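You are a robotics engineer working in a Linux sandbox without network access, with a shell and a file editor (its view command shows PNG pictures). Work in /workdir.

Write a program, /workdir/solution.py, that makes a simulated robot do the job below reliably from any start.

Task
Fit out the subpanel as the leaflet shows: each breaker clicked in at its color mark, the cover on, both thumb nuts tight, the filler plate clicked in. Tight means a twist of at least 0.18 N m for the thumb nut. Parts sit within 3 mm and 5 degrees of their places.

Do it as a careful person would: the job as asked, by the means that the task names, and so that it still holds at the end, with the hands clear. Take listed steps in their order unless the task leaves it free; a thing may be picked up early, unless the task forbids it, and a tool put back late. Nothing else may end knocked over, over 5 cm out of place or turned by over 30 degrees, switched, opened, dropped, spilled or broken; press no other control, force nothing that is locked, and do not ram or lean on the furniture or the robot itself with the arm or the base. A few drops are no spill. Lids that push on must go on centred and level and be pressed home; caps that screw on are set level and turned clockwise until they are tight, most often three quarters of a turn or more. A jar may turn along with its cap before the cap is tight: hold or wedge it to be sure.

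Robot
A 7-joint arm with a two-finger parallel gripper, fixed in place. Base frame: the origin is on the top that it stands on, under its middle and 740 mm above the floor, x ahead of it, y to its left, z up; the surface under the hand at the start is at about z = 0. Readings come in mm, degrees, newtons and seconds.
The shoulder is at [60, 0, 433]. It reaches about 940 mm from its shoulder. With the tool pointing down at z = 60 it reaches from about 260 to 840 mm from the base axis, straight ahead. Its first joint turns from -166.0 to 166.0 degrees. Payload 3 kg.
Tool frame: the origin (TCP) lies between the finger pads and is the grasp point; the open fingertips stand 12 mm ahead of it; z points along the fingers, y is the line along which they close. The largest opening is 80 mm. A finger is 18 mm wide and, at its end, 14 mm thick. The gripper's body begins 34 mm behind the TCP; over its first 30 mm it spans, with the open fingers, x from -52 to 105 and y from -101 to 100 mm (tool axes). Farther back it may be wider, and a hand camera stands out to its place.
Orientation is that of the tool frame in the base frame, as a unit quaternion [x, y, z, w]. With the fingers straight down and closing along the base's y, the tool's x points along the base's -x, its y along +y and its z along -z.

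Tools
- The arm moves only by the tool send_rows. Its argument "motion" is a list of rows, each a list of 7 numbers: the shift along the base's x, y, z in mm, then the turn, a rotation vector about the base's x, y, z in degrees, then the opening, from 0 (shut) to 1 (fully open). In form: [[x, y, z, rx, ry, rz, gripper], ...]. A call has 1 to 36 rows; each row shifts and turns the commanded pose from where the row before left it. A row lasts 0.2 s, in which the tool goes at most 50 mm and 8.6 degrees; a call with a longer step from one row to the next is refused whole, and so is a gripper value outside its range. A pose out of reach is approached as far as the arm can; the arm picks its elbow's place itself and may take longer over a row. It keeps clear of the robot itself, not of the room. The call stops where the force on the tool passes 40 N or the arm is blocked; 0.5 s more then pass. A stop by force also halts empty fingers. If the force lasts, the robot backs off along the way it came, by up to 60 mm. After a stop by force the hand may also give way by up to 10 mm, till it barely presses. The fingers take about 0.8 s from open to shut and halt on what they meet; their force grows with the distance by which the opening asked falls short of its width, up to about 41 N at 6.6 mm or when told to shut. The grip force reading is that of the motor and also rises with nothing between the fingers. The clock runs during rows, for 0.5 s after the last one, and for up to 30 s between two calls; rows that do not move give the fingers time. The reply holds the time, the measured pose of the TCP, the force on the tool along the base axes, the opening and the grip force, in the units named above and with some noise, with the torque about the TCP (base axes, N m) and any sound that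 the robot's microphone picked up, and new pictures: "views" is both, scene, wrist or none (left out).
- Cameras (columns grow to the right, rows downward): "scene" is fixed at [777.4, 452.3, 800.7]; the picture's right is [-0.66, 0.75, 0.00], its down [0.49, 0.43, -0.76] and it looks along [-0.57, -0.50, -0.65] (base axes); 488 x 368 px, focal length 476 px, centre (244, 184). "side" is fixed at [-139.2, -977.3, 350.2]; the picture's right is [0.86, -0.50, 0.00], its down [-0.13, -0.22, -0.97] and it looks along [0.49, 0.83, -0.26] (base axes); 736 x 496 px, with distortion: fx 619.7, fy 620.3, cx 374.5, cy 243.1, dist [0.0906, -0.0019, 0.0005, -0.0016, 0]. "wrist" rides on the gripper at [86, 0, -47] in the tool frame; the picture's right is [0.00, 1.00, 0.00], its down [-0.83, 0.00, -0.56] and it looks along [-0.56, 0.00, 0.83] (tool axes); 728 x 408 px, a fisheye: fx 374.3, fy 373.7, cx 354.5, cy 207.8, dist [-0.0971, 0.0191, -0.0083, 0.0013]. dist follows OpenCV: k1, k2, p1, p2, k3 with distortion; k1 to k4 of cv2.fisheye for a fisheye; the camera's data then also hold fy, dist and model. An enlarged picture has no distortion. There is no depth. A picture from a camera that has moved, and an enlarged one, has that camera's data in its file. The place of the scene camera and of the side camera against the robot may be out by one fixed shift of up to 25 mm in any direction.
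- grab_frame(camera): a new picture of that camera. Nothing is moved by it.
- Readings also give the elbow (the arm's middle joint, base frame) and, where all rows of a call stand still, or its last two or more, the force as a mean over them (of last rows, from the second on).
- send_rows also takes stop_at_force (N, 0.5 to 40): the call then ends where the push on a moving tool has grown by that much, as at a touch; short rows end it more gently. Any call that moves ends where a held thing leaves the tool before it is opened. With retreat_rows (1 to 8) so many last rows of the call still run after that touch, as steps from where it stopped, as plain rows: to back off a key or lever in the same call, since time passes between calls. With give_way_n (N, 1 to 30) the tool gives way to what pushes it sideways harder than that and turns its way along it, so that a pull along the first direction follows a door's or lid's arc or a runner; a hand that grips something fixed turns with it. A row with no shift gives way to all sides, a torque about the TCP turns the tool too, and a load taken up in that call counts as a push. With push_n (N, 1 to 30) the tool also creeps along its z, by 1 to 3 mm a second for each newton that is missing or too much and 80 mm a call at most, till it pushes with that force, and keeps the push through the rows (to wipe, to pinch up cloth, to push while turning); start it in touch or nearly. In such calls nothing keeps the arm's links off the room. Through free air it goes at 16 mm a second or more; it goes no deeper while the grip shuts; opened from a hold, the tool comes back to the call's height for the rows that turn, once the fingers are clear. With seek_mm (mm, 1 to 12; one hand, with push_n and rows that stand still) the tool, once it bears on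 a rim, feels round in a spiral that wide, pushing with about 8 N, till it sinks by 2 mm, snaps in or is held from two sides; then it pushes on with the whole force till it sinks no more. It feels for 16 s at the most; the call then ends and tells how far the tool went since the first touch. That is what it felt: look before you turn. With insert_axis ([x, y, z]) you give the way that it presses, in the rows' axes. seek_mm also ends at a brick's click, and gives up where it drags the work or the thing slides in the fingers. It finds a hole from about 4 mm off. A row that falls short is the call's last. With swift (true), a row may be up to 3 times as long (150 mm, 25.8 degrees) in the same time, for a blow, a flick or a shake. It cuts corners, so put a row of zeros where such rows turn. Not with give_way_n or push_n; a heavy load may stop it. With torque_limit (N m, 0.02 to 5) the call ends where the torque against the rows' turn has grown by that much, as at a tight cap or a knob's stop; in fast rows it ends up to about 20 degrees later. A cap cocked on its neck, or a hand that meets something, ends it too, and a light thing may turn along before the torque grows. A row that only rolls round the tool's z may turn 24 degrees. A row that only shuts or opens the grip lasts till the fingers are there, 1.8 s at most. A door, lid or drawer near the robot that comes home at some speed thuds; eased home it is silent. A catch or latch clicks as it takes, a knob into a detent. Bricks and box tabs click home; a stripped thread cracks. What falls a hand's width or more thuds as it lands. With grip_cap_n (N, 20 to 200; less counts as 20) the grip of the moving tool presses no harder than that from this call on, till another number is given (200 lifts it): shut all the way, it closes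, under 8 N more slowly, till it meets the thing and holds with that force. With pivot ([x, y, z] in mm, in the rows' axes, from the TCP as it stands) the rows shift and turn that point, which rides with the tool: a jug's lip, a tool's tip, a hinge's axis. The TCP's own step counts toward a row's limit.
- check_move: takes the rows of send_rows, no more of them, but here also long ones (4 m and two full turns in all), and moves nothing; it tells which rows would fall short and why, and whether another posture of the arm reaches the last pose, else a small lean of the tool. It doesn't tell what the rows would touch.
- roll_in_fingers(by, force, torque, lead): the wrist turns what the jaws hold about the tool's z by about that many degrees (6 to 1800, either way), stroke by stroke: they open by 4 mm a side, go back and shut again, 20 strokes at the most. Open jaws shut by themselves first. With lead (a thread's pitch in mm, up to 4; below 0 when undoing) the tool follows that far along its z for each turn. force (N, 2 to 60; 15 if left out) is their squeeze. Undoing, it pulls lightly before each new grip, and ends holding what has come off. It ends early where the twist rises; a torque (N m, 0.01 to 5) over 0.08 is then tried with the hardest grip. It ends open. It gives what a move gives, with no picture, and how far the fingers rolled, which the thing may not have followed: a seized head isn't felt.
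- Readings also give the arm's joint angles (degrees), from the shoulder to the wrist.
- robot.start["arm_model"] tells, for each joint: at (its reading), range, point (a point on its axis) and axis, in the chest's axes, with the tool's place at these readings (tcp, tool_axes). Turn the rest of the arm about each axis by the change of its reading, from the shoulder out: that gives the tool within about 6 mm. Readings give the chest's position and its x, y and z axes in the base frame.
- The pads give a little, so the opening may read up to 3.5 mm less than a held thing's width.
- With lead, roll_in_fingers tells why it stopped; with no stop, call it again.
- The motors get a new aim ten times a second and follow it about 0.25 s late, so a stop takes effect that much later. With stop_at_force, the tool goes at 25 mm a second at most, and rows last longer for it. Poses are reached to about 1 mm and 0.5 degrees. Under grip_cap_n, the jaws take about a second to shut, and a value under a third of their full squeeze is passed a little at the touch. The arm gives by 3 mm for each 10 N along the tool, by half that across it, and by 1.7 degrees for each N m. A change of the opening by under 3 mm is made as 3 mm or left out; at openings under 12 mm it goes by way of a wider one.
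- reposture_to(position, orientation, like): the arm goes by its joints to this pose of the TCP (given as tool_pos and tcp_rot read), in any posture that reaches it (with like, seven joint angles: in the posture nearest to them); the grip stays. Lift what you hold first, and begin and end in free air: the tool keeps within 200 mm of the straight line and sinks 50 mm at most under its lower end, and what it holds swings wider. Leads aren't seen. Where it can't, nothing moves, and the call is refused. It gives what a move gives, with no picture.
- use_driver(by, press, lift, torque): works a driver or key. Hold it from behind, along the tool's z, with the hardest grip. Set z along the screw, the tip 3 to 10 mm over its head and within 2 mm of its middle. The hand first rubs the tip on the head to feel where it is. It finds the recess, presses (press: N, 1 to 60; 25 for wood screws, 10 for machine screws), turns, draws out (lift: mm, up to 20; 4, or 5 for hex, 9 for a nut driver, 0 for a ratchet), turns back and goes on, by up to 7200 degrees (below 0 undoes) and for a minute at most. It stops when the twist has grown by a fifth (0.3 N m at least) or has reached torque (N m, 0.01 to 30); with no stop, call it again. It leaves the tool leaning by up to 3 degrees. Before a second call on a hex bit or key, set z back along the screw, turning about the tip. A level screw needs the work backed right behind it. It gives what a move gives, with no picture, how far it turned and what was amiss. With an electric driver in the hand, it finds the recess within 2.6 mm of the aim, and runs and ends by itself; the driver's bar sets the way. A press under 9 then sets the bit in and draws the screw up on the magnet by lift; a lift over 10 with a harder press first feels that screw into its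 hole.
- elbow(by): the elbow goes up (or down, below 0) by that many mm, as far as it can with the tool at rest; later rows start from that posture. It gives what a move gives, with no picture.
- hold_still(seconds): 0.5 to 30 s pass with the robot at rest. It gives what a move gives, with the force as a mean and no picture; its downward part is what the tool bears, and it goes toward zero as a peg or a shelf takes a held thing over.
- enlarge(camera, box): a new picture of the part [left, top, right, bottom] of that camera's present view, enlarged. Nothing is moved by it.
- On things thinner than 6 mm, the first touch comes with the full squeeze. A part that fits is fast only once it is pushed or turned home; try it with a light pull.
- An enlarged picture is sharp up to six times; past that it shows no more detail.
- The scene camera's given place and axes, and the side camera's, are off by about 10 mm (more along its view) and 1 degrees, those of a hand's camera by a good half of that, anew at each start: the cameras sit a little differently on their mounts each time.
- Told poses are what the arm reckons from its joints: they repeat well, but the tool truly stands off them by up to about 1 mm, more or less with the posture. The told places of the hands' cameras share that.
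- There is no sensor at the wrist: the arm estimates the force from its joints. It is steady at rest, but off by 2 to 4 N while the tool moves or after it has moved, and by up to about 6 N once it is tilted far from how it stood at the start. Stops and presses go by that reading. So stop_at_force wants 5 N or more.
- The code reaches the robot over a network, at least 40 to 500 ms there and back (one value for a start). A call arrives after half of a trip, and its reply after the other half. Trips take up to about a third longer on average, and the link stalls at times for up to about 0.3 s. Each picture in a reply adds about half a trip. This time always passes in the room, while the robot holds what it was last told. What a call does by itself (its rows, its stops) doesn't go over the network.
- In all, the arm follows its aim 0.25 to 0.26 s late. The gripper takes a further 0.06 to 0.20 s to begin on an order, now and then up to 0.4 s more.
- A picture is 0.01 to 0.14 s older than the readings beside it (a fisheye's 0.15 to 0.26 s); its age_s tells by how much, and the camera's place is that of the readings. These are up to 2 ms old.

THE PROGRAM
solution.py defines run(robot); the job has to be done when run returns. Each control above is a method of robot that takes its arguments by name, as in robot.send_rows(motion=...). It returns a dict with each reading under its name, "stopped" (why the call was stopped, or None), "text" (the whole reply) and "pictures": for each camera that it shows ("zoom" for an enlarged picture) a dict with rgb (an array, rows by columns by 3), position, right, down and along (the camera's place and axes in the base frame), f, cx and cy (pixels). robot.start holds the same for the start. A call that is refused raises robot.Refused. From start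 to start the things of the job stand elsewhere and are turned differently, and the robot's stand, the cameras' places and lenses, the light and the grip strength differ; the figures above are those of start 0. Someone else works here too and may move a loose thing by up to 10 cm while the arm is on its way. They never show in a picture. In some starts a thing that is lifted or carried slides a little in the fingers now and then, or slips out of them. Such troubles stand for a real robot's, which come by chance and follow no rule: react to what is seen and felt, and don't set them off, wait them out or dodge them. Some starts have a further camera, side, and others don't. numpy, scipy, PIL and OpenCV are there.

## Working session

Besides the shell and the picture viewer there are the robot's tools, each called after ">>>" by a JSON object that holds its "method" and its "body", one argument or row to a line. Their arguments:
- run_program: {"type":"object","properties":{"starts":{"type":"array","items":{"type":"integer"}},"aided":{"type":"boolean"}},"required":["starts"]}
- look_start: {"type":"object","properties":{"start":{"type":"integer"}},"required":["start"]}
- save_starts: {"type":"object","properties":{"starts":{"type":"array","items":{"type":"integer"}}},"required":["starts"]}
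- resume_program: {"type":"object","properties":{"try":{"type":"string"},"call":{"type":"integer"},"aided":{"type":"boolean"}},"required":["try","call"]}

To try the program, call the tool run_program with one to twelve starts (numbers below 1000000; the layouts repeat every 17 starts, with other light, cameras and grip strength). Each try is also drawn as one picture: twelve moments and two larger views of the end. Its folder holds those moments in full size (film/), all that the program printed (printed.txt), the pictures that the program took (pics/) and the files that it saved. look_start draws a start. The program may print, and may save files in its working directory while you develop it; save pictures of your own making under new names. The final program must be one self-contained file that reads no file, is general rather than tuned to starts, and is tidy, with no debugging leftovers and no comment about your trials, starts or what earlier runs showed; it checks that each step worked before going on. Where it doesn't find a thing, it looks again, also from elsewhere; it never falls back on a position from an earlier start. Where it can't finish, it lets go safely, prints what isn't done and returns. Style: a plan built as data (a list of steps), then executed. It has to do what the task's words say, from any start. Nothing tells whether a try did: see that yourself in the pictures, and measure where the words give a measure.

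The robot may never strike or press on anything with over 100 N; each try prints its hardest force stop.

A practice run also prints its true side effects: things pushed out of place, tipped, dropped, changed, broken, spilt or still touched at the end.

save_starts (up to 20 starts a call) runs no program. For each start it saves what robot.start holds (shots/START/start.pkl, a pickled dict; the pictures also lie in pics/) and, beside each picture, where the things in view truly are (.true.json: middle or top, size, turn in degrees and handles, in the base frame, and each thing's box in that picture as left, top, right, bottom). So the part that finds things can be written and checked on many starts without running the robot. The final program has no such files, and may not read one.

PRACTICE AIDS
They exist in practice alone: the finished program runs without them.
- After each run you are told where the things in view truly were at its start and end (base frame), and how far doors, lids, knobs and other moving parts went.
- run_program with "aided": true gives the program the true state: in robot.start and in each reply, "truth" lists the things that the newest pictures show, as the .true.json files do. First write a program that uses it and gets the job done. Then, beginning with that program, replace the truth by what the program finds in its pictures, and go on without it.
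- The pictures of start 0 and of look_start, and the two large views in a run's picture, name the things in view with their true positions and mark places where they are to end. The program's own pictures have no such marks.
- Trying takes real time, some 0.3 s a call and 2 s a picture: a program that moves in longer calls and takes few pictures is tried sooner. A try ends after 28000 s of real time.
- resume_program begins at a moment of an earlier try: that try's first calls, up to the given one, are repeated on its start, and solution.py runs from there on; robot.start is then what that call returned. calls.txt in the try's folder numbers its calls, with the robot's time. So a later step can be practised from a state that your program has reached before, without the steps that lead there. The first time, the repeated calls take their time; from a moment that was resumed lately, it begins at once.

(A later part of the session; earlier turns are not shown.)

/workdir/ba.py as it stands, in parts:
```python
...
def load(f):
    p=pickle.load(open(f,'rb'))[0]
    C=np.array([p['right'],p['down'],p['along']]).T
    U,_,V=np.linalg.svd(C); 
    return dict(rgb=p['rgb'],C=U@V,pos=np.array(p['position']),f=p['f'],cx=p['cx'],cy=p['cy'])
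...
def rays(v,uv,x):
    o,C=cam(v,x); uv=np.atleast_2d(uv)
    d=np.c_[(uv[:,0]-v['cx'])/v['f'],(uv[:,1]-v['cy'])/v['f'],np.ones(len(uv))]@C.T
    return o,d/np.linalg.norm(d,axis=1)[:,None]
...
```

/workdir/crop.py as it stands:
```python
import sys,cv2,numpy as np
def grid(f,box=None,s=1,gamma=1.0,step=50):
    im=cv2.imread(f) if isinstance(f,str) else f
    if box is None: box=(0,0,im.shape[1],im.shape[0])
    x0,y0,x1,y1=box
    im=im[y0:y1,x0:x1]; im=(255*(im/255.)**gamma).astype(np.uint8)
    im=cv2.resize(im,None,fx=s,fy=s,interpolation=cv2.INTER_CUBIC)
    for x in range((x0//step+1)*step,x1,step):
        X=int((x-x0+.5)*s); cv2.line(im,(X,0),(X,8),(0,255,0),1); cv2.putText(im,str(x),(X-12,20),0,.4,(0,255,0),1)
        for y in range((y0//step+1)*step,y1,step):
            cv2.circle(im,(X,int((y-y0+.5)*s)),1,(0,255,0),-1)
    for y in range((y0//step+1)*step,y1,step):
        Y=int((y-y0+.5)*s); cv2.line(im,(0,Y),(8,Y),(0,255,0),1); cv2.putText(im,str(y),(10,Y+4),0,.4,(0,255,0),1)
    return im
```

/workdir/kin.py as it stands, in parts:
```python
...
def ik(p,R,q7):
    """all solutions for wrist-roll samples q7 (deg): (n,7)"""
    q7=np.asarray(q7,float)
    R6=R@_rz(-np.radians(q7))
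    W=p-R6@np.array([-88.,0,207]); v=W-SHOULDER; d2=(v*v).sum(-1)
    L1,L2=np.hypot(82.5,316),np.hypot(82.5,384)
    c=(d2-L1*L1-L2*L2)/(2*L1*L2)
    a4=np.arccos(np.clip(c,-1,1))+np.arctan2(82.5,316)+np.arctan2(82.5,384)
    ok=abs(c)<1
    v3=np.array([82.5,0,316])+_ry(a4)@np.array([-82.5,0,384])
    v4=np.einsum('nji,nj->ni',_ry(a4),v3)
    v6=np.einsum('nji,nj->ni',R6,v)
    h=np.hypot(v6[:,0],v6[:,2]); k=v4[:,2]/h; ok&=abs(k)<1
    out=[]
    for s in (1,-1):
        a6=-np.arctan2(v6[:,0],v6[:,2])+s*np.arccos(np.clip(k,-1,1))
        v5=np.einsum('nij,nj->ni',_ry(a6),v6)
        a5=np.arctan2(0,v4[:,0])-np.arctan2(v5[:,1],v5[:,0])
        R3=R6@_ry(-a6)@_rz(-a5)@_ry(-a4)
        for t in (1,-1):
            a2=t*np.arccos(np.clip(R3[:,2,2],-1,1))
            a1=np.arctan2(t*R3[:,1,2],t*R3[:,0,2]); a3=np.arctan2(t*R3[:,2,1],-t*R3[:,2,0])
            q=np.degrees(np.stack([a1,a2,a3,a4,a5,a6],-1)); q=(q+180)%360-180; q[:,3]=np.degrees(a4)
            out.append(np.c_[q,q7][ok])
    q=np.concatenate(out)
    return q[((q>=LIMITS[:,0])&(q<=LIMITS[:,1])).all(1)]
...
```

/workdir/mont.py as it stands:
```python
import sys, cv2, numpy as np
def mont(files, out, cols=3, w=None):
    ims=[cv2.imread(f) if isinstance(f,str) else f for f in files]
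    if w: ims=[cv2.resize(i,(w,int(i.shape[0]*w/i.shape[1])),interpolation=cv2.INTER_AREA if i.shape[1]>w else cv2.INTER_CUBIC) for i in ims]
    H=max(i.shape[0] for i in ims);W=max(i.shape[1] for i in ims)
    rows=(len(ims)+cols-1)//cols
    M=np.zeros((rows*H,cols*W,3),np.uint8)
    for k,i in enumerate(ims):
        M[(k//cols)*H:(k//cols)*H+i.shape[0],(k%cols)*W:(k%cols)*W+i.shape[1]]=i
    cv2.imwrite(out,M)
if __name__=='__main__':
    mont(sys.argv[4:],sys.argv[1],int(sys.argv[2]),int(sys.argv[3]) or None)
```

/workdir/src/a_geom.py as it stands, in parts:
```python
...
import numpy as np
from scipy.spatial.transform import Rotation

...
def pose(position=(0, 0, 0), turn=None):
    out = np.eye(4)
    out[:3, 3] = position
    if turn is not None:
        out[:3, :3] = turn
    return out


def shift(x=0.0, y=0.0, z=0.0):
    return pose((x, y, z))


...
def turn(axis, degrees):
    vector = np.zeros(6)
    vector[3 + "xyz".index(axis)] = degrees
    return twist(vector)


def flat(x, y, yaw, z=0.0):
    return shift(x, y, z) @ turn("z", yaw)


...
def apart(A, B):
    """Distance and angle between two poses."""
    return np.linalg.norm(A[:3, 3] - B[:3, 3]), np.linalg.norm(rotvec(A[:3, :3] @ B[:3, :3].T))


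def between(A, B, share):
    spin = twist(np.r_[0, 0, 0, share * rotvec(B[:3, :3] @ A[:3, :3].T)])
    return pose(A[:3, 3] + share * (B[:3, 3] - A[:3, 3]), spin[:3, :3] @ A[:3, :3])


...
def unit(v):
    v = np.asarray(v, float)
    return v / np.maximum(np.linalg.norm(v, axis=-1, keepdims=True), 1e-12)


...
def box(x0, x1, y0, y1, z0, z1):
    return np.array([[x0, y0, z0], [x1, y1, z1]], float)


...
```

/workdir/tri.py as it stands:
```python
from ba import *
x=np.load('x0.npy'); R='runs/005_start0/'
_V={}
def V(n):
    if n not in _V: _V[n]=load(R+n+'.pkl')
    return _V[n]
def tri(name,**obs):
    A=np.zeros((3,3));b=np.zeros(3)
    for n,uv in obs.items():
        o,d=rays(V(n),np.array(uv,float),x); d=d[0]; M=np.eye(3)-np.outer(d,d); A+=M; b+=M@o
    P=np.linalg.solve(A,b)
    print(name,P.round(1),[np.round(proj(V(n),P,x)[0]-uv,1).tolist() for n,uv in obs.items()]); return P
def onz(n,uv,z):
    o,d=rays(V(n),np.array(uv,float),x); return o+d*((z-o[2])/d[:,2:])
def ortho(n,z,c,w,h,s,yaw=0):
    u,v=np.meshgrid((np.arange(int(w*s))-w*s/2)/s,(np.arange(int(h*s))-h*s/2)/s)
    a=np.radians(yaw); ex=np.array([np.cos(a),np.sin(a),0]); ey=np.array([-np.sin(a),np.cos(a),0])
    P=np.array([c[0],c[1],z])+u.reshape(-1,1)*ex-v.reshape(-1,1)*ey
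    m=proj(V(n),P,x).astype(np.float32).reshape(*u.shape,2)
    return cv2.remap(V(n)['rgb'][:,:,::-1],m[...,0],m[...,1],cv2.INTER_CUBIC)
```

>>> {"method": "run_program", "body": {
  "starts": [0],
  "aided": true
}}

```text
start 0: the program ran to its end; ended at 40 s after 34 calls; force stops 0; side effects: none; picture: runs/008_start0/film.png
truly, at the start (base frame, mm): subpanel cover middle [279.0, 275.0, 13.0], turned -91.0 degrees; fifteen-amp breaker middle [137.0, -273.0, 37.0], turned -75.0 degrees; twenty-amp breaker middle [247.0, -337.0, 12.0], turned -93.0 degrees; double breaker middle [411.0, -265.0, 37.0], turned -87.0 degrees; twenty-amp breaker middle [375.0, -375.0, 12.0], turned 164.0 degrees; fifteen-amp breaker middle [493.0, -396.0, 12.0], turned -10.0 degrees; ground fault breaker middle [183.0, -428.0, 37.0], turned -80.0 degrees; thumb nut middle [127.0, -514.0, 8.0], turned 18.0 degrees; thumb nut middle [377.0, -587.0, 8.0], turned 95.0 degrees; filler plate middle [233.0, -579.0, 13.0], turned 115.0 degrees
truly, at the end (base frame, mm): subpanel cover middle [279.0, 275.0, 13.0], turned -91.0 degrees; fifteen-amp breaker middle [137.0, -273.0, 37.0], turned -75.0 degrees; twenty-amp breaker middle [247.0, -337.0, 12.0], turned -93.0 degrees; double breaker middle [411.0, -265.0, 37.0], turned -87.0 degrees; twenty-amp breaker middle [375.0, -375.0, 12.0], turned 164.0 degrees; fifteen-amp breaker middle [493.0, -396.0, 12.0], turned -10.0 degrees; ground fault breaker middle [281.0, -134.0, 60.0], turned -178.0 degrees; thumb nut middle [127.0, -514.0, 8.0], turned 18.0 degrees; thumb nut middle [377.0, -587.0, 8.0], turned 95.0 degrees; filler plate middle [233.0, -579.0, 13.0], turned 115.0 degrees; subpanel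 leaflet middle [572.0, -111.0, 133.0], turned -89.0 degrees
8.3, 202.5] cmd [ 183.  -428.6  202.5] F [-2.1, 0.1, -2.0] M [-0.11, -0.47, 0.35] gap 41.6 40.7 []
[ -45.   23.    0.  157. -122.    0. -193.]
REFUSED it found no way there; nothing moved
hover [279.7, -114.6, 129.1] cmd [ 279.8 -113.4  130. ] F [-1.9, -0.8, -0.4] M [0.01, -0.37, 0.1] gap 41.6 41.1 []
[-9.6, 13.5, -31.4, 174.8, -49.0, -9.5, 88.6]
in [279.6, -114.0, 115.2] cmd [ 279.8 -113.4  116. ] F [-0.6, -0.5, 0.0] M [0.25, -0.28, 0.12] gap 41.6 41.0 []
in [279.5, -113.9, 113.8] cmd [ 279.8 -113.4  114. ] F [-0.6, -0.6, -1.4] M [0.28, -0.26, 0.17] gap 41.6 41.1 []
in [279.4, -113.8, 111.2] cmd [ 279.8 -113.4  112. ] F [-1.3, 0.5, -1.3] M [0.16, -0.32, 0.19] gap 41.6 40.7 []
in [279.7, -114.7, 109.5] cmd [ 279.8 -113.4  110. ] F [-1.5, 0.0, -0.9] M [0.2, -0.34, 0.18] gap 41.6 41.0 []
in [280.1, -114.3, 107.0] cmd [ 279.8 -113.4  108. ] F [0.3, 0.0, -1.3] M [0.27, -0.11, 0.15] gap 41.6 41.1 []
in [279.9, -114.3, 104.9] cmd [ 279.8 -113.4  106. ] F [-0.4, 0.0, -0.4] M [0.25, -0.28, 0.1] gap 41.6 41.0 []
in [279.8, -114.0, 103.4] cmd [ 279.8 -113.4  104. ] F [-1.4, -0.3, 0.3] M [0.24, -0.42, 0.18] gap 41.6 40.9 []
in [279.8, -113.9, 101.4] cmd [ 279.8 -113.4  102. ] F [-1.1, 0.0, -0.7] M [0.25, -0.37, 0.13] gap 41.6 41.0 []
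in [279.9, -113.8, 98.7] cmd [ 279.8 -113.4  100. ] F [-0.5, -0.2, -1.2] M [0.24, -0.3, 0.14] gap 41.6 41.3 []
in [279.8, -113.8, 97.7] cmd [ 279.8 -113.4   98. ] F [-1.3, 0.8, -1.3] M [0.07, -0.29, 0.09] gap 41.6 41.5 []
in [279.9, -113.8, 94.8] cmd [ 279.8 -113.4   96. ] F [-1.1, 0.2, -1.4] M [0.07, -0.37, 0.11] gap 41.6 40.3 []
in [279.8, -114.0, 93.6] cmd [ 279.8 -113.4   94. ] F [0.1, 0.3, 0.4] M [-0.02, -0.2, 0.05] gap 41.6 40.3 []
in [279.7, -114.0, 91.4] cmd [ 279.8 -113.4   92. ] F [-0.9, 1.0, 0.3] M [-0.11, -0.3, 0.15] gap 41.6 40.6 []
in [280.0, -114.4, 90.5] cmd [ 279.8 -113.4   90. ] F [-2.4, 0.2, 4.9] M [-0.18, -0.54, 0.02] gap 41.6 40.4 []
in [280.4, -114.8, 89.1] cmd [ 279.8 -113.4   88. ] F [-2.4, -0.6, 5.0] M [-0.28, -0.56, 0.07] gap 41.6 41.6 []
in [280.2, -114.5, 88.6] cmd [ 279.8 -113.4   86. ] F [-4.2, -0.1, 8.3] M [-0.31, -0.67, 0.01] gap 41.6 41.1 []
   truth {'name': 'ground fault breaker', 'centre': [284.0, -138.0, 73.0], 'yaw': -82.0, 'tilt': 70, 'foot_top_z': [48.0, 98.0]}
open [280.2, -114.5, 88.4] cmd [ 279.8 -113.4   86. ] F [-0.5, 0.4, 0.4] M [0.06, -0.24, 0.14] gap 55.6 0.1 []
   truth {'name': 'ground fault breaker', 'centre': [281.0, -134.0, 60.0], 'yaw': -178.0, 'tilt': 90, 'foot_top_z': [40.0, 81.0]}
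```

```bash
cd /workdir; R=runs/008_start0; head -4 $R/printed.txt; python3 mont.py v/a.png 3 560 $R/{g0,g1,g2,s2,g4,g5}.png
```

```text
rep [-73.  13.  -1. 147.   1.  20.   6.] [-71.  13.  -3. 148.   2.  20.   5.] 2.6 None
down [183.2, -428.2, 62.5] cmd [ 183.  -428.6   62.5] F [-0.5, 0.3, 0.4] M [0.05, -0.02, 0.22] gap 60.1 0.1 []
shut [183.2, -428.2, 62.6] cmd [ 183.  -428.6   62.5] F [-0.8, 0.4, 0.5] M [0.05, -0.03, 0.22] gap 41.6 40.7 []
up [183.0, -428.3, 202.5] cmd [ 183.  -428.6  202.5] F [-2.1, 0.1, -2.0] M [-0.11, -0.47, 0.35] gap 41.6 40.7 []
```

View /workdir/v/a.png

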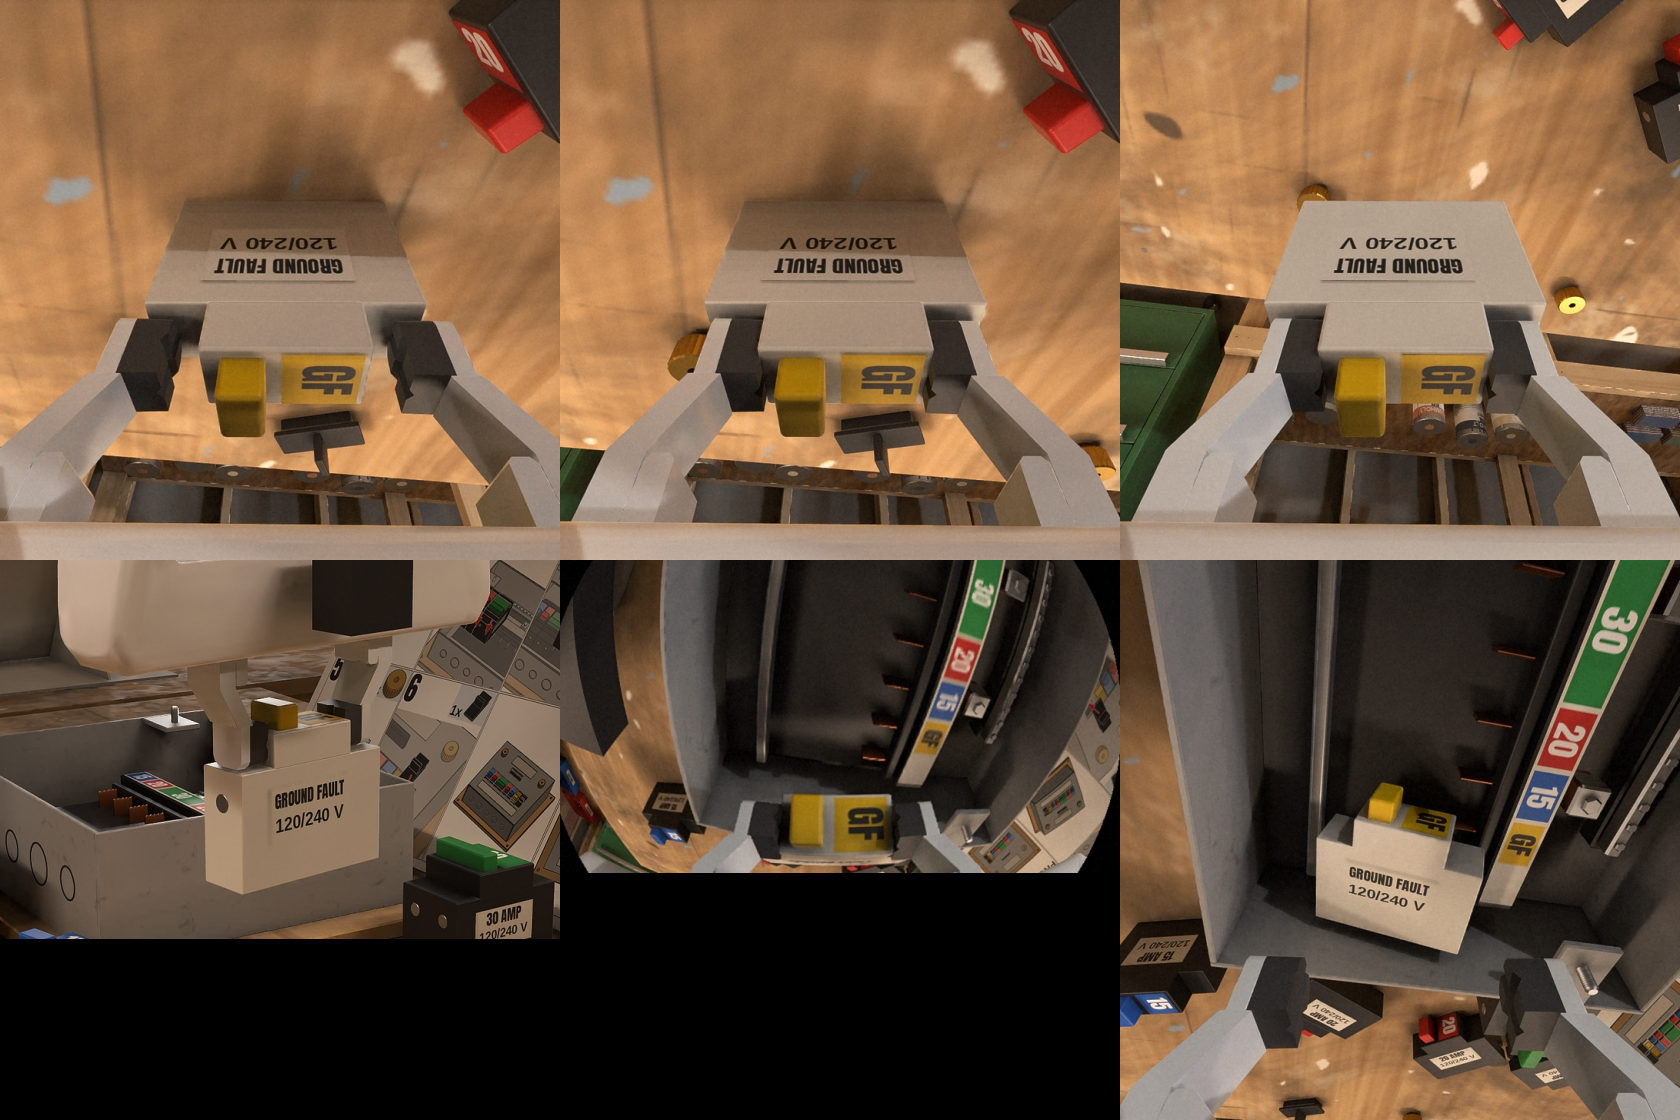

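```bash
cd /workdir; python3 - <<'E'
from tri import *
np.set_printoptions(suppress=True)
k=728/600
print('plate corner R',onz('panB_0',np.array([(260,57)])*k,100).round(),onz('panB_0',np.array([(262,91)])*k,70).round(),'L',onz('covT_0',np.array([(186,27)])*k,100).round(),onz('covT_0',np.array([(199,68)])*k,70).round())
print('board',onz('pan1',np.array([(473,33),(186,205)])*k,9).round(), onz('covT_0',np.array([(71,166)])*k,9).round())
import pickle
def cv(f):
    v=load(f); return v
v=cv('runs/007_start0/plate2.pkl'); print(v['rgb'].shape)
def on(v,uv,z):
    o,d=rays(v,np.array(uv,float),np.zeros(6)); return o+d*((z-o[2])/d[:,2:])
k=v['rgb'].shape[1]/560
print('scene plate',on(v,np.array([(152,252),(359,367),(478,243),(330,170),(443,240)])*k,100).round())
E
python3 - <<'E'
from crop import *; from mont import mont
mont([grid('shots/5/pics/000_side.png',(0,0,368,248),2),grid('shots/14/pics/000_side.png',(368,80,736,328),2),grid('shots/13/pics/000_side.png'),grid('shots/4/pics/000_side.png')],'v/a.png',2)
E
```

```text
plate corner R [[ 151. -129.  100.]] [[ 149. -131.   70.]] L [[145. 218. 100.]] [[146. 216.  70.]]
board [[ 176. -205.    9.]
 [ 439. -209.    9.]] [[179. 110.   9.]]
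(368, 488, 3)
scene plate [[ 129. -168.  100.]
 [ 128.  192.  100.]
 [-220.  192.  100.]
 [-249.  -93.  100.]
 [-192.  148.  100.]]
```

View /workdir/v/a.png

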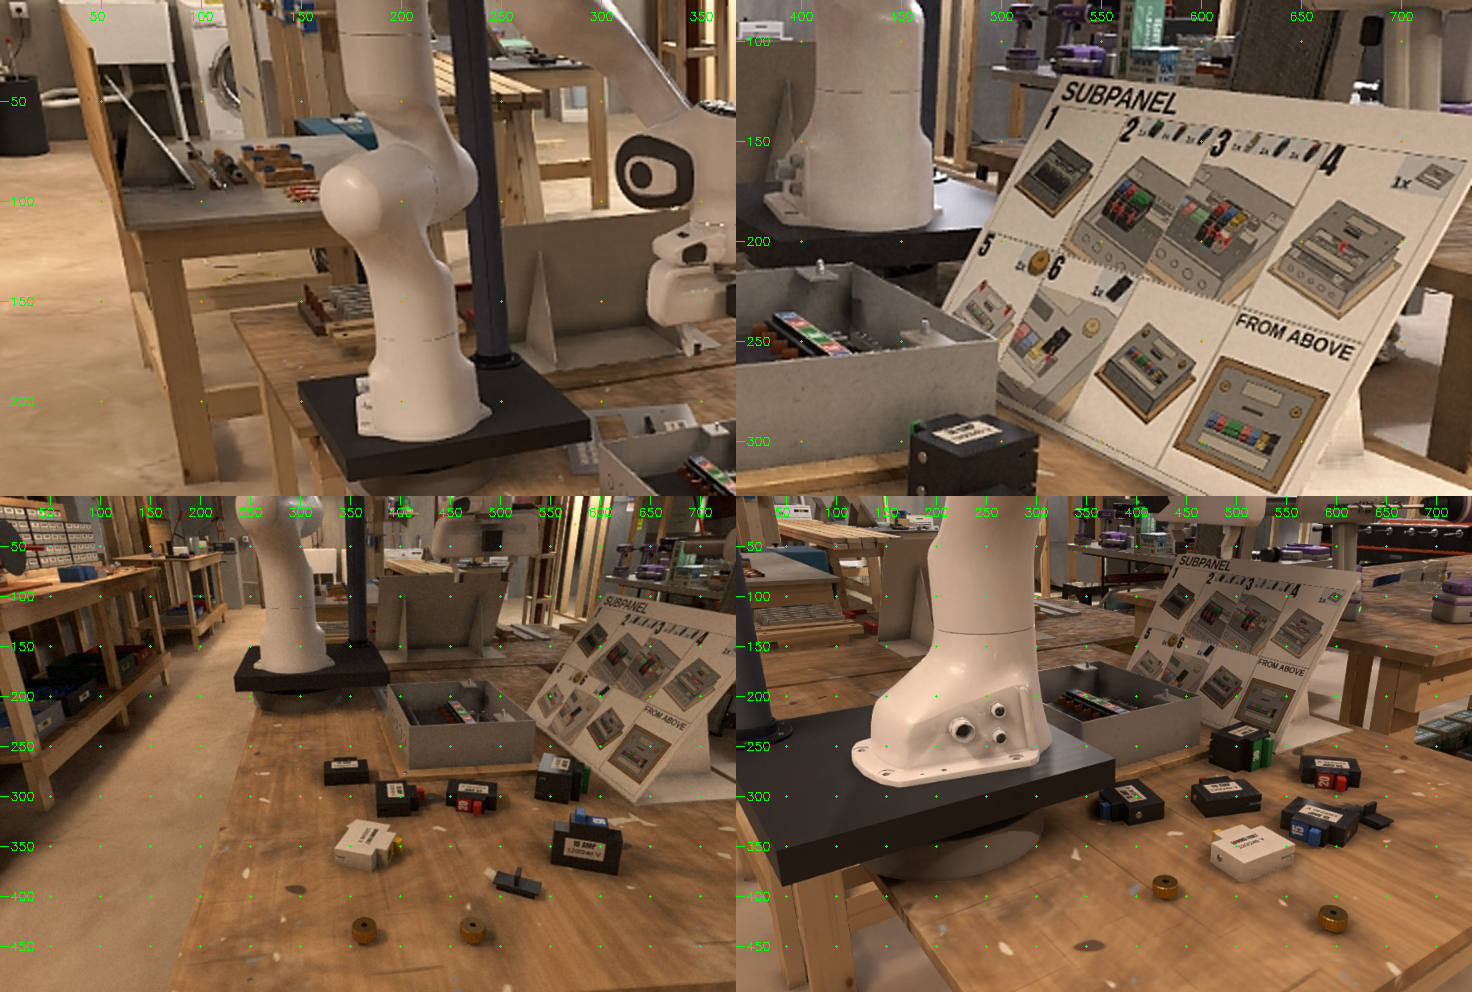

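```bash
cd /workdir; cat > src/b_arm.py <<'E'


# --------------------------------------------------------------------------
# The arm: kinematics and clearance
# --------------------------------------------------------------------------

SHOULDER = np.array([60.0, 0.0, 433.0])
UPPER_ARM = np.array([82.5, 0.0, 316.0])
FOREARM = np.array([-82.5, 0.0, 384.0])
WRIST = np.array([-88.0, 0.0, 207.0])
# The elbow is kept short of straight, and the wrist from folding back on the forearm.
JOINT_RANGE = np.array([[-164, 164], [-99, 99], [-164, 164], [33, 174],
                        [-164, 164], [-33, 125], [-209, 119]], float)
TOOL_DOWN = pose(turn=np.diag([-1.0, 1.0, -1.0]))
FINGERTIP = 12.0
FULL_GAP = 80.0

# Balls round the links: (frame, x, y, z, radius), the frames as in link_frames.
LINK_BALLS = np.array([
    (0, 0, 60, 0, 64), (0, 0, -60, 0, 64),
    (1, 0, 0, 110, 64), (1, 0, 0, 190, 64), (1, 35, 0, 265, 64),
    (2, 0, 52, 0, 60), (2, 0, -52, 0, 60), (2, -55, 0, 65, 60),
    (2, -82.5, 0, 130, 60), (2, -82.5, 0, 175, 56),
    (3, 0, 55, -165, 42), (3, 0, 80, -115, 36), (3, 0, 85, -62, 40),
    (3, 0, 75, 0, 53), (3, 0, 15, 0, 53),
    (4, -45, 0, 0, 56), (4, -88, 0, -38, 52), (4, -88, 0, 15, 52), (4, -88, 0, 70, 50)])
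UPPER_BALLS, LOWER_BALLS = slice(0, 4), slice(9, None)
TRUNK_BALLS = np.array([(60, 0, z, 67) for z in (125, 170, 215, 260, 305, 350, 395)]
                       + [(-20, 0, 130, 80)], float)


def about_z(angle):
    c, s, o = np.cos(angle), np.sin(angle), np.zeros_like(angle)
    return np.stack([c, -s, o, s, c, o, o, o, o + 1], -1).reshape(*np.shape(angle), 3, 3)


def about_y(angle):
    c, s, o = np.cos(angle), np.sin(angle), np.zeros_like(angle)
    return np.stack([c, o, s, o, o + 1, o, -s, o, c], -1).reshape(*np.shape(angle), 3, 3)


def link_frames(joints):
    """Frames of the turret, upper arm, forearm, both wrist links and the tool."""
    a = np.radians(np.asarray(joints, float))
    z, y = about_z(a), about_y(a)
    out = np.zeros((*a.shape[:-1], 6, 4, 4))
    R, p = out[..., :3, :3], out[..., :3, 3]
    out[..., 3, 3] = 1
    R[..., 0, :, :] = z[..., 0, :, :]
    R[..., 1, :, :] = z[..., 0, :, :] @ y[..., 1, :, :] @ z[..., 2, :, :]
    for k, spin in ((2, y), (3, z), (4, y), (5, z)):
        R[..., k, :, :] = R[..., k - 1, :, :] @ spin[..., k + 1, :, :]
    p[..., 0, :] = p[..., 1, :] = SHOULDER
    p[..., 2, :] = SHOULDER + R[..., 1, :, :] @ UPPER_ARM
    p[..., 3, :] = p[..., 4, :] = p[..., 2, :] + R[..., 2, :, :] @ FOREARM
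    p[..., 5, :] = p[..., 4, :] + R[..., 4, :, :] @ WRIST
    return out


def tool_at(joints):
    return link_frames(joints)[..., 5, :, :]


def joint_slack(joints):
    return np.minimum(joints - JOINT_RANGE[:, 0], JOINT_RANGE[:, 1] - joints).min(-1)


def postures(T, step=5.0):
    """The postures that put the tool at T, in closed form for a sweep of the last joint."""
    roll = np.arange(JOINT_RANGE[6, 0] + 1, JOINT_RANGE[6, 1], step)
    wrist = T[:3, :3] @ about_z(-np.radians(roll))
    span = T[:3, 3] - wrist @ WRIST - SHOULDER
    upper, lower = np.linalg.norm(UPPER_ARM), np.linalg.norm(FOREARM)
    cosine = ((span ** 2).sum(1) - upper ** 2 - lower ** 2) / (2 * upper * lower)
    a4 = (np.arccos(np.clip(cosine, -1, 1)) + math.atan2(UPPER_ARM[0], UPPER_ARM[2])
          - math.atan2(FOREARM[0], FOREARM[2]))
    in_forearm = UPPER_ARM @ about_y(a4) + FOREARM
    in_wrist = np.einsum("nji,nj->ni", wrist, span)
    ratio = in_forearm[:, 2] / np.hypot(in_wrist[:, 0], in_wrist[:, 2])
    solvable = (np.abs(cosine) < 1) & (np.abs(ratio) < 1)
    found = []
    for bend in (1, -1):
        a6 = bend * np.arccos(np.clip(ratio, -1, 1)) - np.arctan2(in_wrist[:, 0], in_wrist[:, 2])
        between_links = np.einsum("nij,nj->ni", about_y(a6), in_wrist)
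        a5 = np.arctan2(0, in_forearm[:, 0]) - np.arctan2(between_links[:, 1], between_links[:, 0])
        arm = wrist @ about_y(-a6) @ about_z(-a5) @ about_y(-a4)
        for lean in (1, -1):
            a1 = np.arctan2(lean * arm[:, 1, 2], lean * arm[:, 0, 2])
            a2 = lean * np.arccos(np.clip(arm[:, 2, 2], -1, 1))
            a3 = np.arctan2(lean * arm[:, 2, 1], -lean * arm[:, 2, 0])
            angles = (np.degrees(np.stack([a1, a2, a3, a4, a5, a6], 1)) + 180) % 360 - 180
            found.append(np.c_[angles, roll][solvable])
    found = np.concatenate(found)
    return found[joint_slack(found) > 0]


def jacobian(frames):
    """Metres and radians of the tool per radian of each joint."""
    link, axis = [0, 0, 1, 2, 3, 4, 5], [2, 1, 2, 1, 2, 1, 2]
    axes = np.stack([frames[..., k, :3, a] for k, a in zip(link, axis)], -2)
    lever = frames[..., 5:, :3, 3] - frames[..., link, :3, 3]
    return np.swapaxes(np.concatenate([np.cross(axes, lever) / 1000, axes], -1), -1, -2)


def follow(joints, goal):
    """The postures that the arm passes as the tool goes straight to goal, or None if it can't.

    The arm takes the least joint motion that does the move."""
    joints = np.array(joints, float)
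    start = tool_at(joints)
    distance, angle = apart(start, goal)
    count = int(max(distance / 10, angle / 4)) + 1
    passed = [joints]
    for k in range(1, count + 1):
        aim = between(start, goal, k / count)
        for _ in range(2):
            frames = link_frames(joints)
            spin = aim[:3, :3] @ frames[5, :3, :3].T
            error = np.r_[(aim[:3, 3] - frames[5, :3, 3]) / 1000,
                          (spin - spin.T)[[2, 0, 1], [1, 2, 0]] / 2]
            J = jacobian(frames)
            joints = joints + np.degrees(J.T @ np.linalg.solve(J @ J.T + 1e-7 * np.eye(6), error))
        if joint_slack(joints) < 1 or np.abs(joints - passed[-1]).max() > 16:
            return None
        passed.append(joints)
    return np.array(passed)


def awkwardness(joints):
    """A posture's cost: joints near their stops, a low elbow, a twisted arm, poor control."""
    frames = link_frames(joints)
    slack = np.minimum(joints - JOINT_RANGE[:, 0], JOINT_RANGE[:, 1] - joints)
    control = np.linalg.svd(jacobian(frames), compute_uv=False)[..., -1]
    return ((np.maximum(0, 16 - slack) ** 2).sum(-1) / 8 + (760 - frames[..., 2, 2, 3]) / 12
            + np.abs(joints[..., 2]) / 8 + np.abs(joints[..., 4]) / 25
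            + np.maximum(0, 0.1 - control) * 300)


class Solids:
    """A set of oriented boxes."""

    def __init__(self, *placed):
        """Each argument is a pose and a list of boxes in its frame."""
        pairs = [(T, b) for T, boxes in placed for b in boxes]
        self.frames = np.array([T @ pose(b.mean(0)) for T, b in pairs]).reshape(-1, 4, 4)
        self.halves = np.array([(b[1] - b[0]) / 2 for _, b in pairs]).reshape(-1, 3)

    def __add__(self, other):
        out = Solids()
        out.frames = np.concatenate([self.frames, other.frames])
        out.halves = np.concatenate([self.halves, other.halves])
        return out

    def moved(self, T):
        out = Solids()
        out.frames, out.halves = T @ self.frames, self.halves
        return out

    def point_gap(self, points):
        """Distance from each point to the nearest box."""
        local = np.einsum("mji,...mj->...mi", self.frames[:, :3, :3],
                          points[..., None, :] - self.frames[:, :3, 3])
        outside = np.maximum(np.abs(local) - self.halves, 0)
        return np.linalg.norm(outside, axis=-1).min(-1, initial=1e3)

    def lowest(self, poses):
        """Height of the lowest corner with the set at each pose."""
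        placed = poses[:, None] @ self.frames
        drop = (np.abs(placed[..., 2, :3]) * self.halves).sum(-1)
        return (placed[..., 2, 3] - drop).min(1, initial=1e3)

    def gap(self, poses, other):
        """A lower bound of the distance to another set with this one at each pose."""
        placed = poses[:, None] @ self.frames
        far = np.einsum("mji,nkmj->nkmi", other.frames[:, :3, :3],
                        placed[:, :, None, :3, 3] - other.frames[:, :3, 3])
        gaps = (np.linalg.norm(np.maximum(np.abs(far) - other.halves, 0), axis=-1)
                - np.linalg.norm(self.halves, axis=1)[:, None])
        n, k, m = np.nonzero(gaps < 45)
        if len(n):
            mine = np.swapaxes(placed[n, k, :3, :3], 1, 2)
            theirs = np.swapaxes(other.frames[m, :3, :3], 1, 2)
            crossed = np.cross(mine[:, :, None], theirs[:, None] + 1e-6).reshape(-1, 9, 3)
            axes = np.concatenate([mine, theirs, unit(crossed)], 1)
            offset = placed[n, k, :3, 3] - other.frames[m, :3, 3]
            reach = (np.abs(axes @ np.swapaxes(mine, 1, 2)) @ self.halves[k, :, None]
                     + np.abs(axes @ np.swapaxes(theirs, 1, 2)) @ other.halves[m, :, None])
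            separation = (np.abs(axes @ offset[:, :, None]) - reach).max((1, 2))
            gaps[n, k, m] = np.where(separation > 0, np.maximum(separation, gaps[n, k, m]), separation)
        return gaps.min((1, 2), initial=1e3)


def finger_boxes(gap):
    half = gap / 2
    one = [box(-9, 9, half, half + 14, -6, FINGERTIP), box(-10, 10, half + 5, half + 20, -16, -6),
           box(-11, 11, half + 5, half + 27, -34, -16)]
    return one + [np.sort(b * [1, -1, 1], axis=0) for b in one]


PALM_BOXES = [box(-22, 22, -101, 101, -62, -34), box(-32, 32, -103, 103, -100, -62),
              box(-53, -20, -18, 18, -83, -40)]
PALM = Solids((np.eye(4), PALM_BOXES + [box(25, 85, -6, 6, -100, -62), box(-42, 42, -97, 0, -152, -105)]),
              (shift(95, 0, -60) @ turn("y", -34), [box(-15, 15, -17, 17, -15, 15)]))
STAND = Solids((np.eye(4), [box(-210, 152, -132, 220, 68, 101), box(-115, 115, -115, 115, 0, 68),
                            box(-210, -130, 135, 215, 100, 1500)]))


def fingers(gap):
    return Solids((np.eye(4), finger_boxes(gap)))


def arm_clearance(joints, hand, room):
    """For each posture, how far the links keep from the table, the room and the arm itself.

    hand is what rides on the tool; it is checked against the arm alone."""
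    frames = link_frames(joints)
    on = frames[:, LINK_BALLS[:, 0].astype(int)]
    centres = np.einsum("nkij,kj->nki", on[..., :3, :3], LINK_BALLS[:, 1:4]) + on[..., :3, 3]
    radii = LINK_BALLS[:, 4]
    outside = (np.minimum(room.point_gap(centres), centres[..., 2]) - radii).min(1)
    trunk = np.broadcast_to(TRUNK_BALLS[:, :3], (len(joints), len(TRUNK_BALLS), 3))
    body = np.concatenate([trunk, centres[:, UPPER_BALLS]], 1)
    body_radii = np.r_[TRUNK_BALLS[:, 3], radii[UPPER_BALLS]]
    links = (np.linalg.norm(centres[:, LOWER_BALLS, None] - body[:, None], axis=-1)
             - radii[LOWER_BALLS, None] - body_radii).min((1, 2))
    tool = frames[:, 5]
    in_tool = np.einsum("nji,nkj->nki", tool[:, :3, :3], body - tool[:, None, :3, 3])
    return np.minimum(np.minimum(outside, links), (hand.point_gap(in_tool) - body_radii).min(1))


def hand_clearance(poses, hand, room):
    return np.minimum(hand.gap(poses, room), hand.lowest(poses))


def find_route(start, goal, hand, room, tilt_limit, barred=()):
    """Postures between which the arm can swing by its joints, clear of the room, or None.

    tilt_limit bounds how far the tool may lean from its slope at the two ends."""
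    ends = np.array([start, goal])
    tools = tool_at(ends)
    hand_room = min(22.0, hand_clearance(tools, hand, room).min() - 2)
    arm_room = min(25.0, arm_clearance(ends, hand, room).min() - 3)
    slopes = tools[:, 2, :3]
    leeway = tilt_limit + math.degrees(math.acos(np.clip(slopes[0] @ slopes[1], -1, 1))) / 2
    slope = unit(slopes.sum(0))

    def free(path):
        poses = tool_at(path)
        return ((poses[:, 2, :3] @ slope > math.cos(math.radians(leeway))).all()
                and hand_clearance(poses, hand, room).min() > hand_room
                and arm_clearance(path, hand, room).min() > arm_room)

    def line(a, b):
        return np.linspace(a, b, int(np.abs(a - b).max() / 2.5) + 2)

    def detours(count):
        for _ in range(count):
            T = between(tools[0], tools[1], chance.uniform(0, 1))
            bearings = np.arctan2(tools[:, 1, 3], tools[:, 0, 3] - SHOULDER[0])
            bearing = chance.uniform(bearings.min() - 0.35, bearings.max() + 0.35)
            place = SHOULDER + chance.uniform(240, 560) * np.array([math.cos(bearing), math.sin(bearing), 0])
            place[2] = chance.uniform(tools[:, 2, 3].min(), tools[:, 2, 3].max() + 170)
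            T = pose(place) @ turn("z", chance.uniform(-180, 180)) @ pose(turn=T[:3, :3])
            options = postures(T, 12)
            if len(options):
                middle = start + chance.uniform(0, 1) * (goal - start)
                yield options[np.argmin(np.abs(options - middle).sum(1) + 2 * awkwardness(options))]

    chance = np.random.default_rng(len(barred))
    nodes, verdicts = [np.array(start, float), np.array(goal, float)], {}
    for extra in (0, 1, 25, 60, 120):
        if extra == 1:
            lifts = [follow(q, shift(z=dz) @ T) for q, T in zip(ends, tools) for dz in (50, 130)]
            fresh = [path[-1] for path in lifts if path is not None]
        else:
            fresh = list(detours(extra))
        nodes += [q for q in fresh if free(q[None])]
        points = np.array(nodes)
        costs = np.linalg.norm((points[:, None] - points) * [2, 2, 1.5, 1.5, 1, 1, 0.5], axis=-1) + 25
        for (i, j), good in verdicts.items():
            costs[i, j] = costs[j, i] = costs[i, j] if good else np.inf
        for _ in range(150):
            length, before = dijkstra(costs, indices=0, return_predecessors=True)
            if not np.isfinite(length[1]):
                break
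            chain = [1]
            while chain[0]:
                chain.insert(0, before[chain[0]])
            for i, j in zip(chain, chain[1:]):
                if (i, j) not in verdicts:
                    path = line(nodes[i], nodes[j])
                    verdicts[i, j] = free(path) and not any(
                        np.abs(path[1:-1] - q).max(1).min(initial=99) < 8 for q in barred)
                if not verdicts[i, j]:
                    costs[i, j] = costs[j, i] = np.inf
                    break
            else:
                return [nodes[i] for i in chain[1:]]
    return None
E
sed -i 's/^from scipy.spatial.transform import Rotation/from scipy.sparse.csgraph import dijkstra\nfrom scipy.spatial.transform import Rotation/' src/a_geom.py
cat > t1.py <<'E'
exec(open('src/a_geom.py').read()+open('src/b_arm.py').read())
import time
np.set_printoptions(suppress=True,linewidth=150,precision=1)
print(tool_at([-128.0, -67.2, 112.4, 112.5, 33.2, 101.1, -45.5])[:3,3])
PAN=flat(310,-50,-90.2); LEAF=flat(572,-111,-89)
room=STAND+Solids((PAN,[box(-135,135,-110,110,0,90),box(-160,160,-135,135,0,9)]),(LEAF@shift(0,-96,0)@turn('x',-30),[box(-210,210,0,6,0,304)]))
hand=PALM+fingers(42)
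def choose(T):
    Q=postures(T); c=awkwardness(Q)+np.maximum(0,30-arm_clearance(Q,hand,room))*2; return Q[np.argmin(c)],c.min()
for X in (-89,-50,0,63):
  for yaw in (0,180):
    T=PAN@flat(X,-30,yaw,102)@TOOL_DOWN; t=time.time(); q,c=choose(T); p=follow(q,shift(z=90)@T)
    print(X,yaw,q,round(c),None if p is None else (p[-1],arm_clearance(p,hand,room).min().round()),round(time.time()-t,3))
    q0,_=choose(flat(183,-428,-80+yaw,200)@TOOL_DOWN); t=time.time()
    if p is not None: print('    ',q0,find_route(q0,p[-1],hand+Solids((np.eye(4),[box(-13,13,-38,38,-12,63)])),room,20),round(time.time()-t,3))
E
python3 t1.py
```

```text
[444.6 -95.9 197.5]Traceback (most recent call last):
  File "/workdir/t1.py", line 12, in <module>
    T=PAN@flat(X,-30,yaw,102)@TOOL_DOWN; t=time.time(); q,c=choose(T); p=follow(q,shift(z=90)@T)
                                                            ~~~~~~^^^
  File "/workdir/t1.py", line 9, in choose
    Q=postures(T); c=awkwardness(Q)+np.maximum(0,30-arm_clearance(Q,hand,room))*2; return Q[np.argmin(c)],c.min()
                     ~~~~~~~~~~~^^^
  File "<string>", line 230, in awkwardness
  File "<string>", line 198, in jacobian
ValueError: operands could not be broadcast together with shapes (71,1,3) (7,71,3) 
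```

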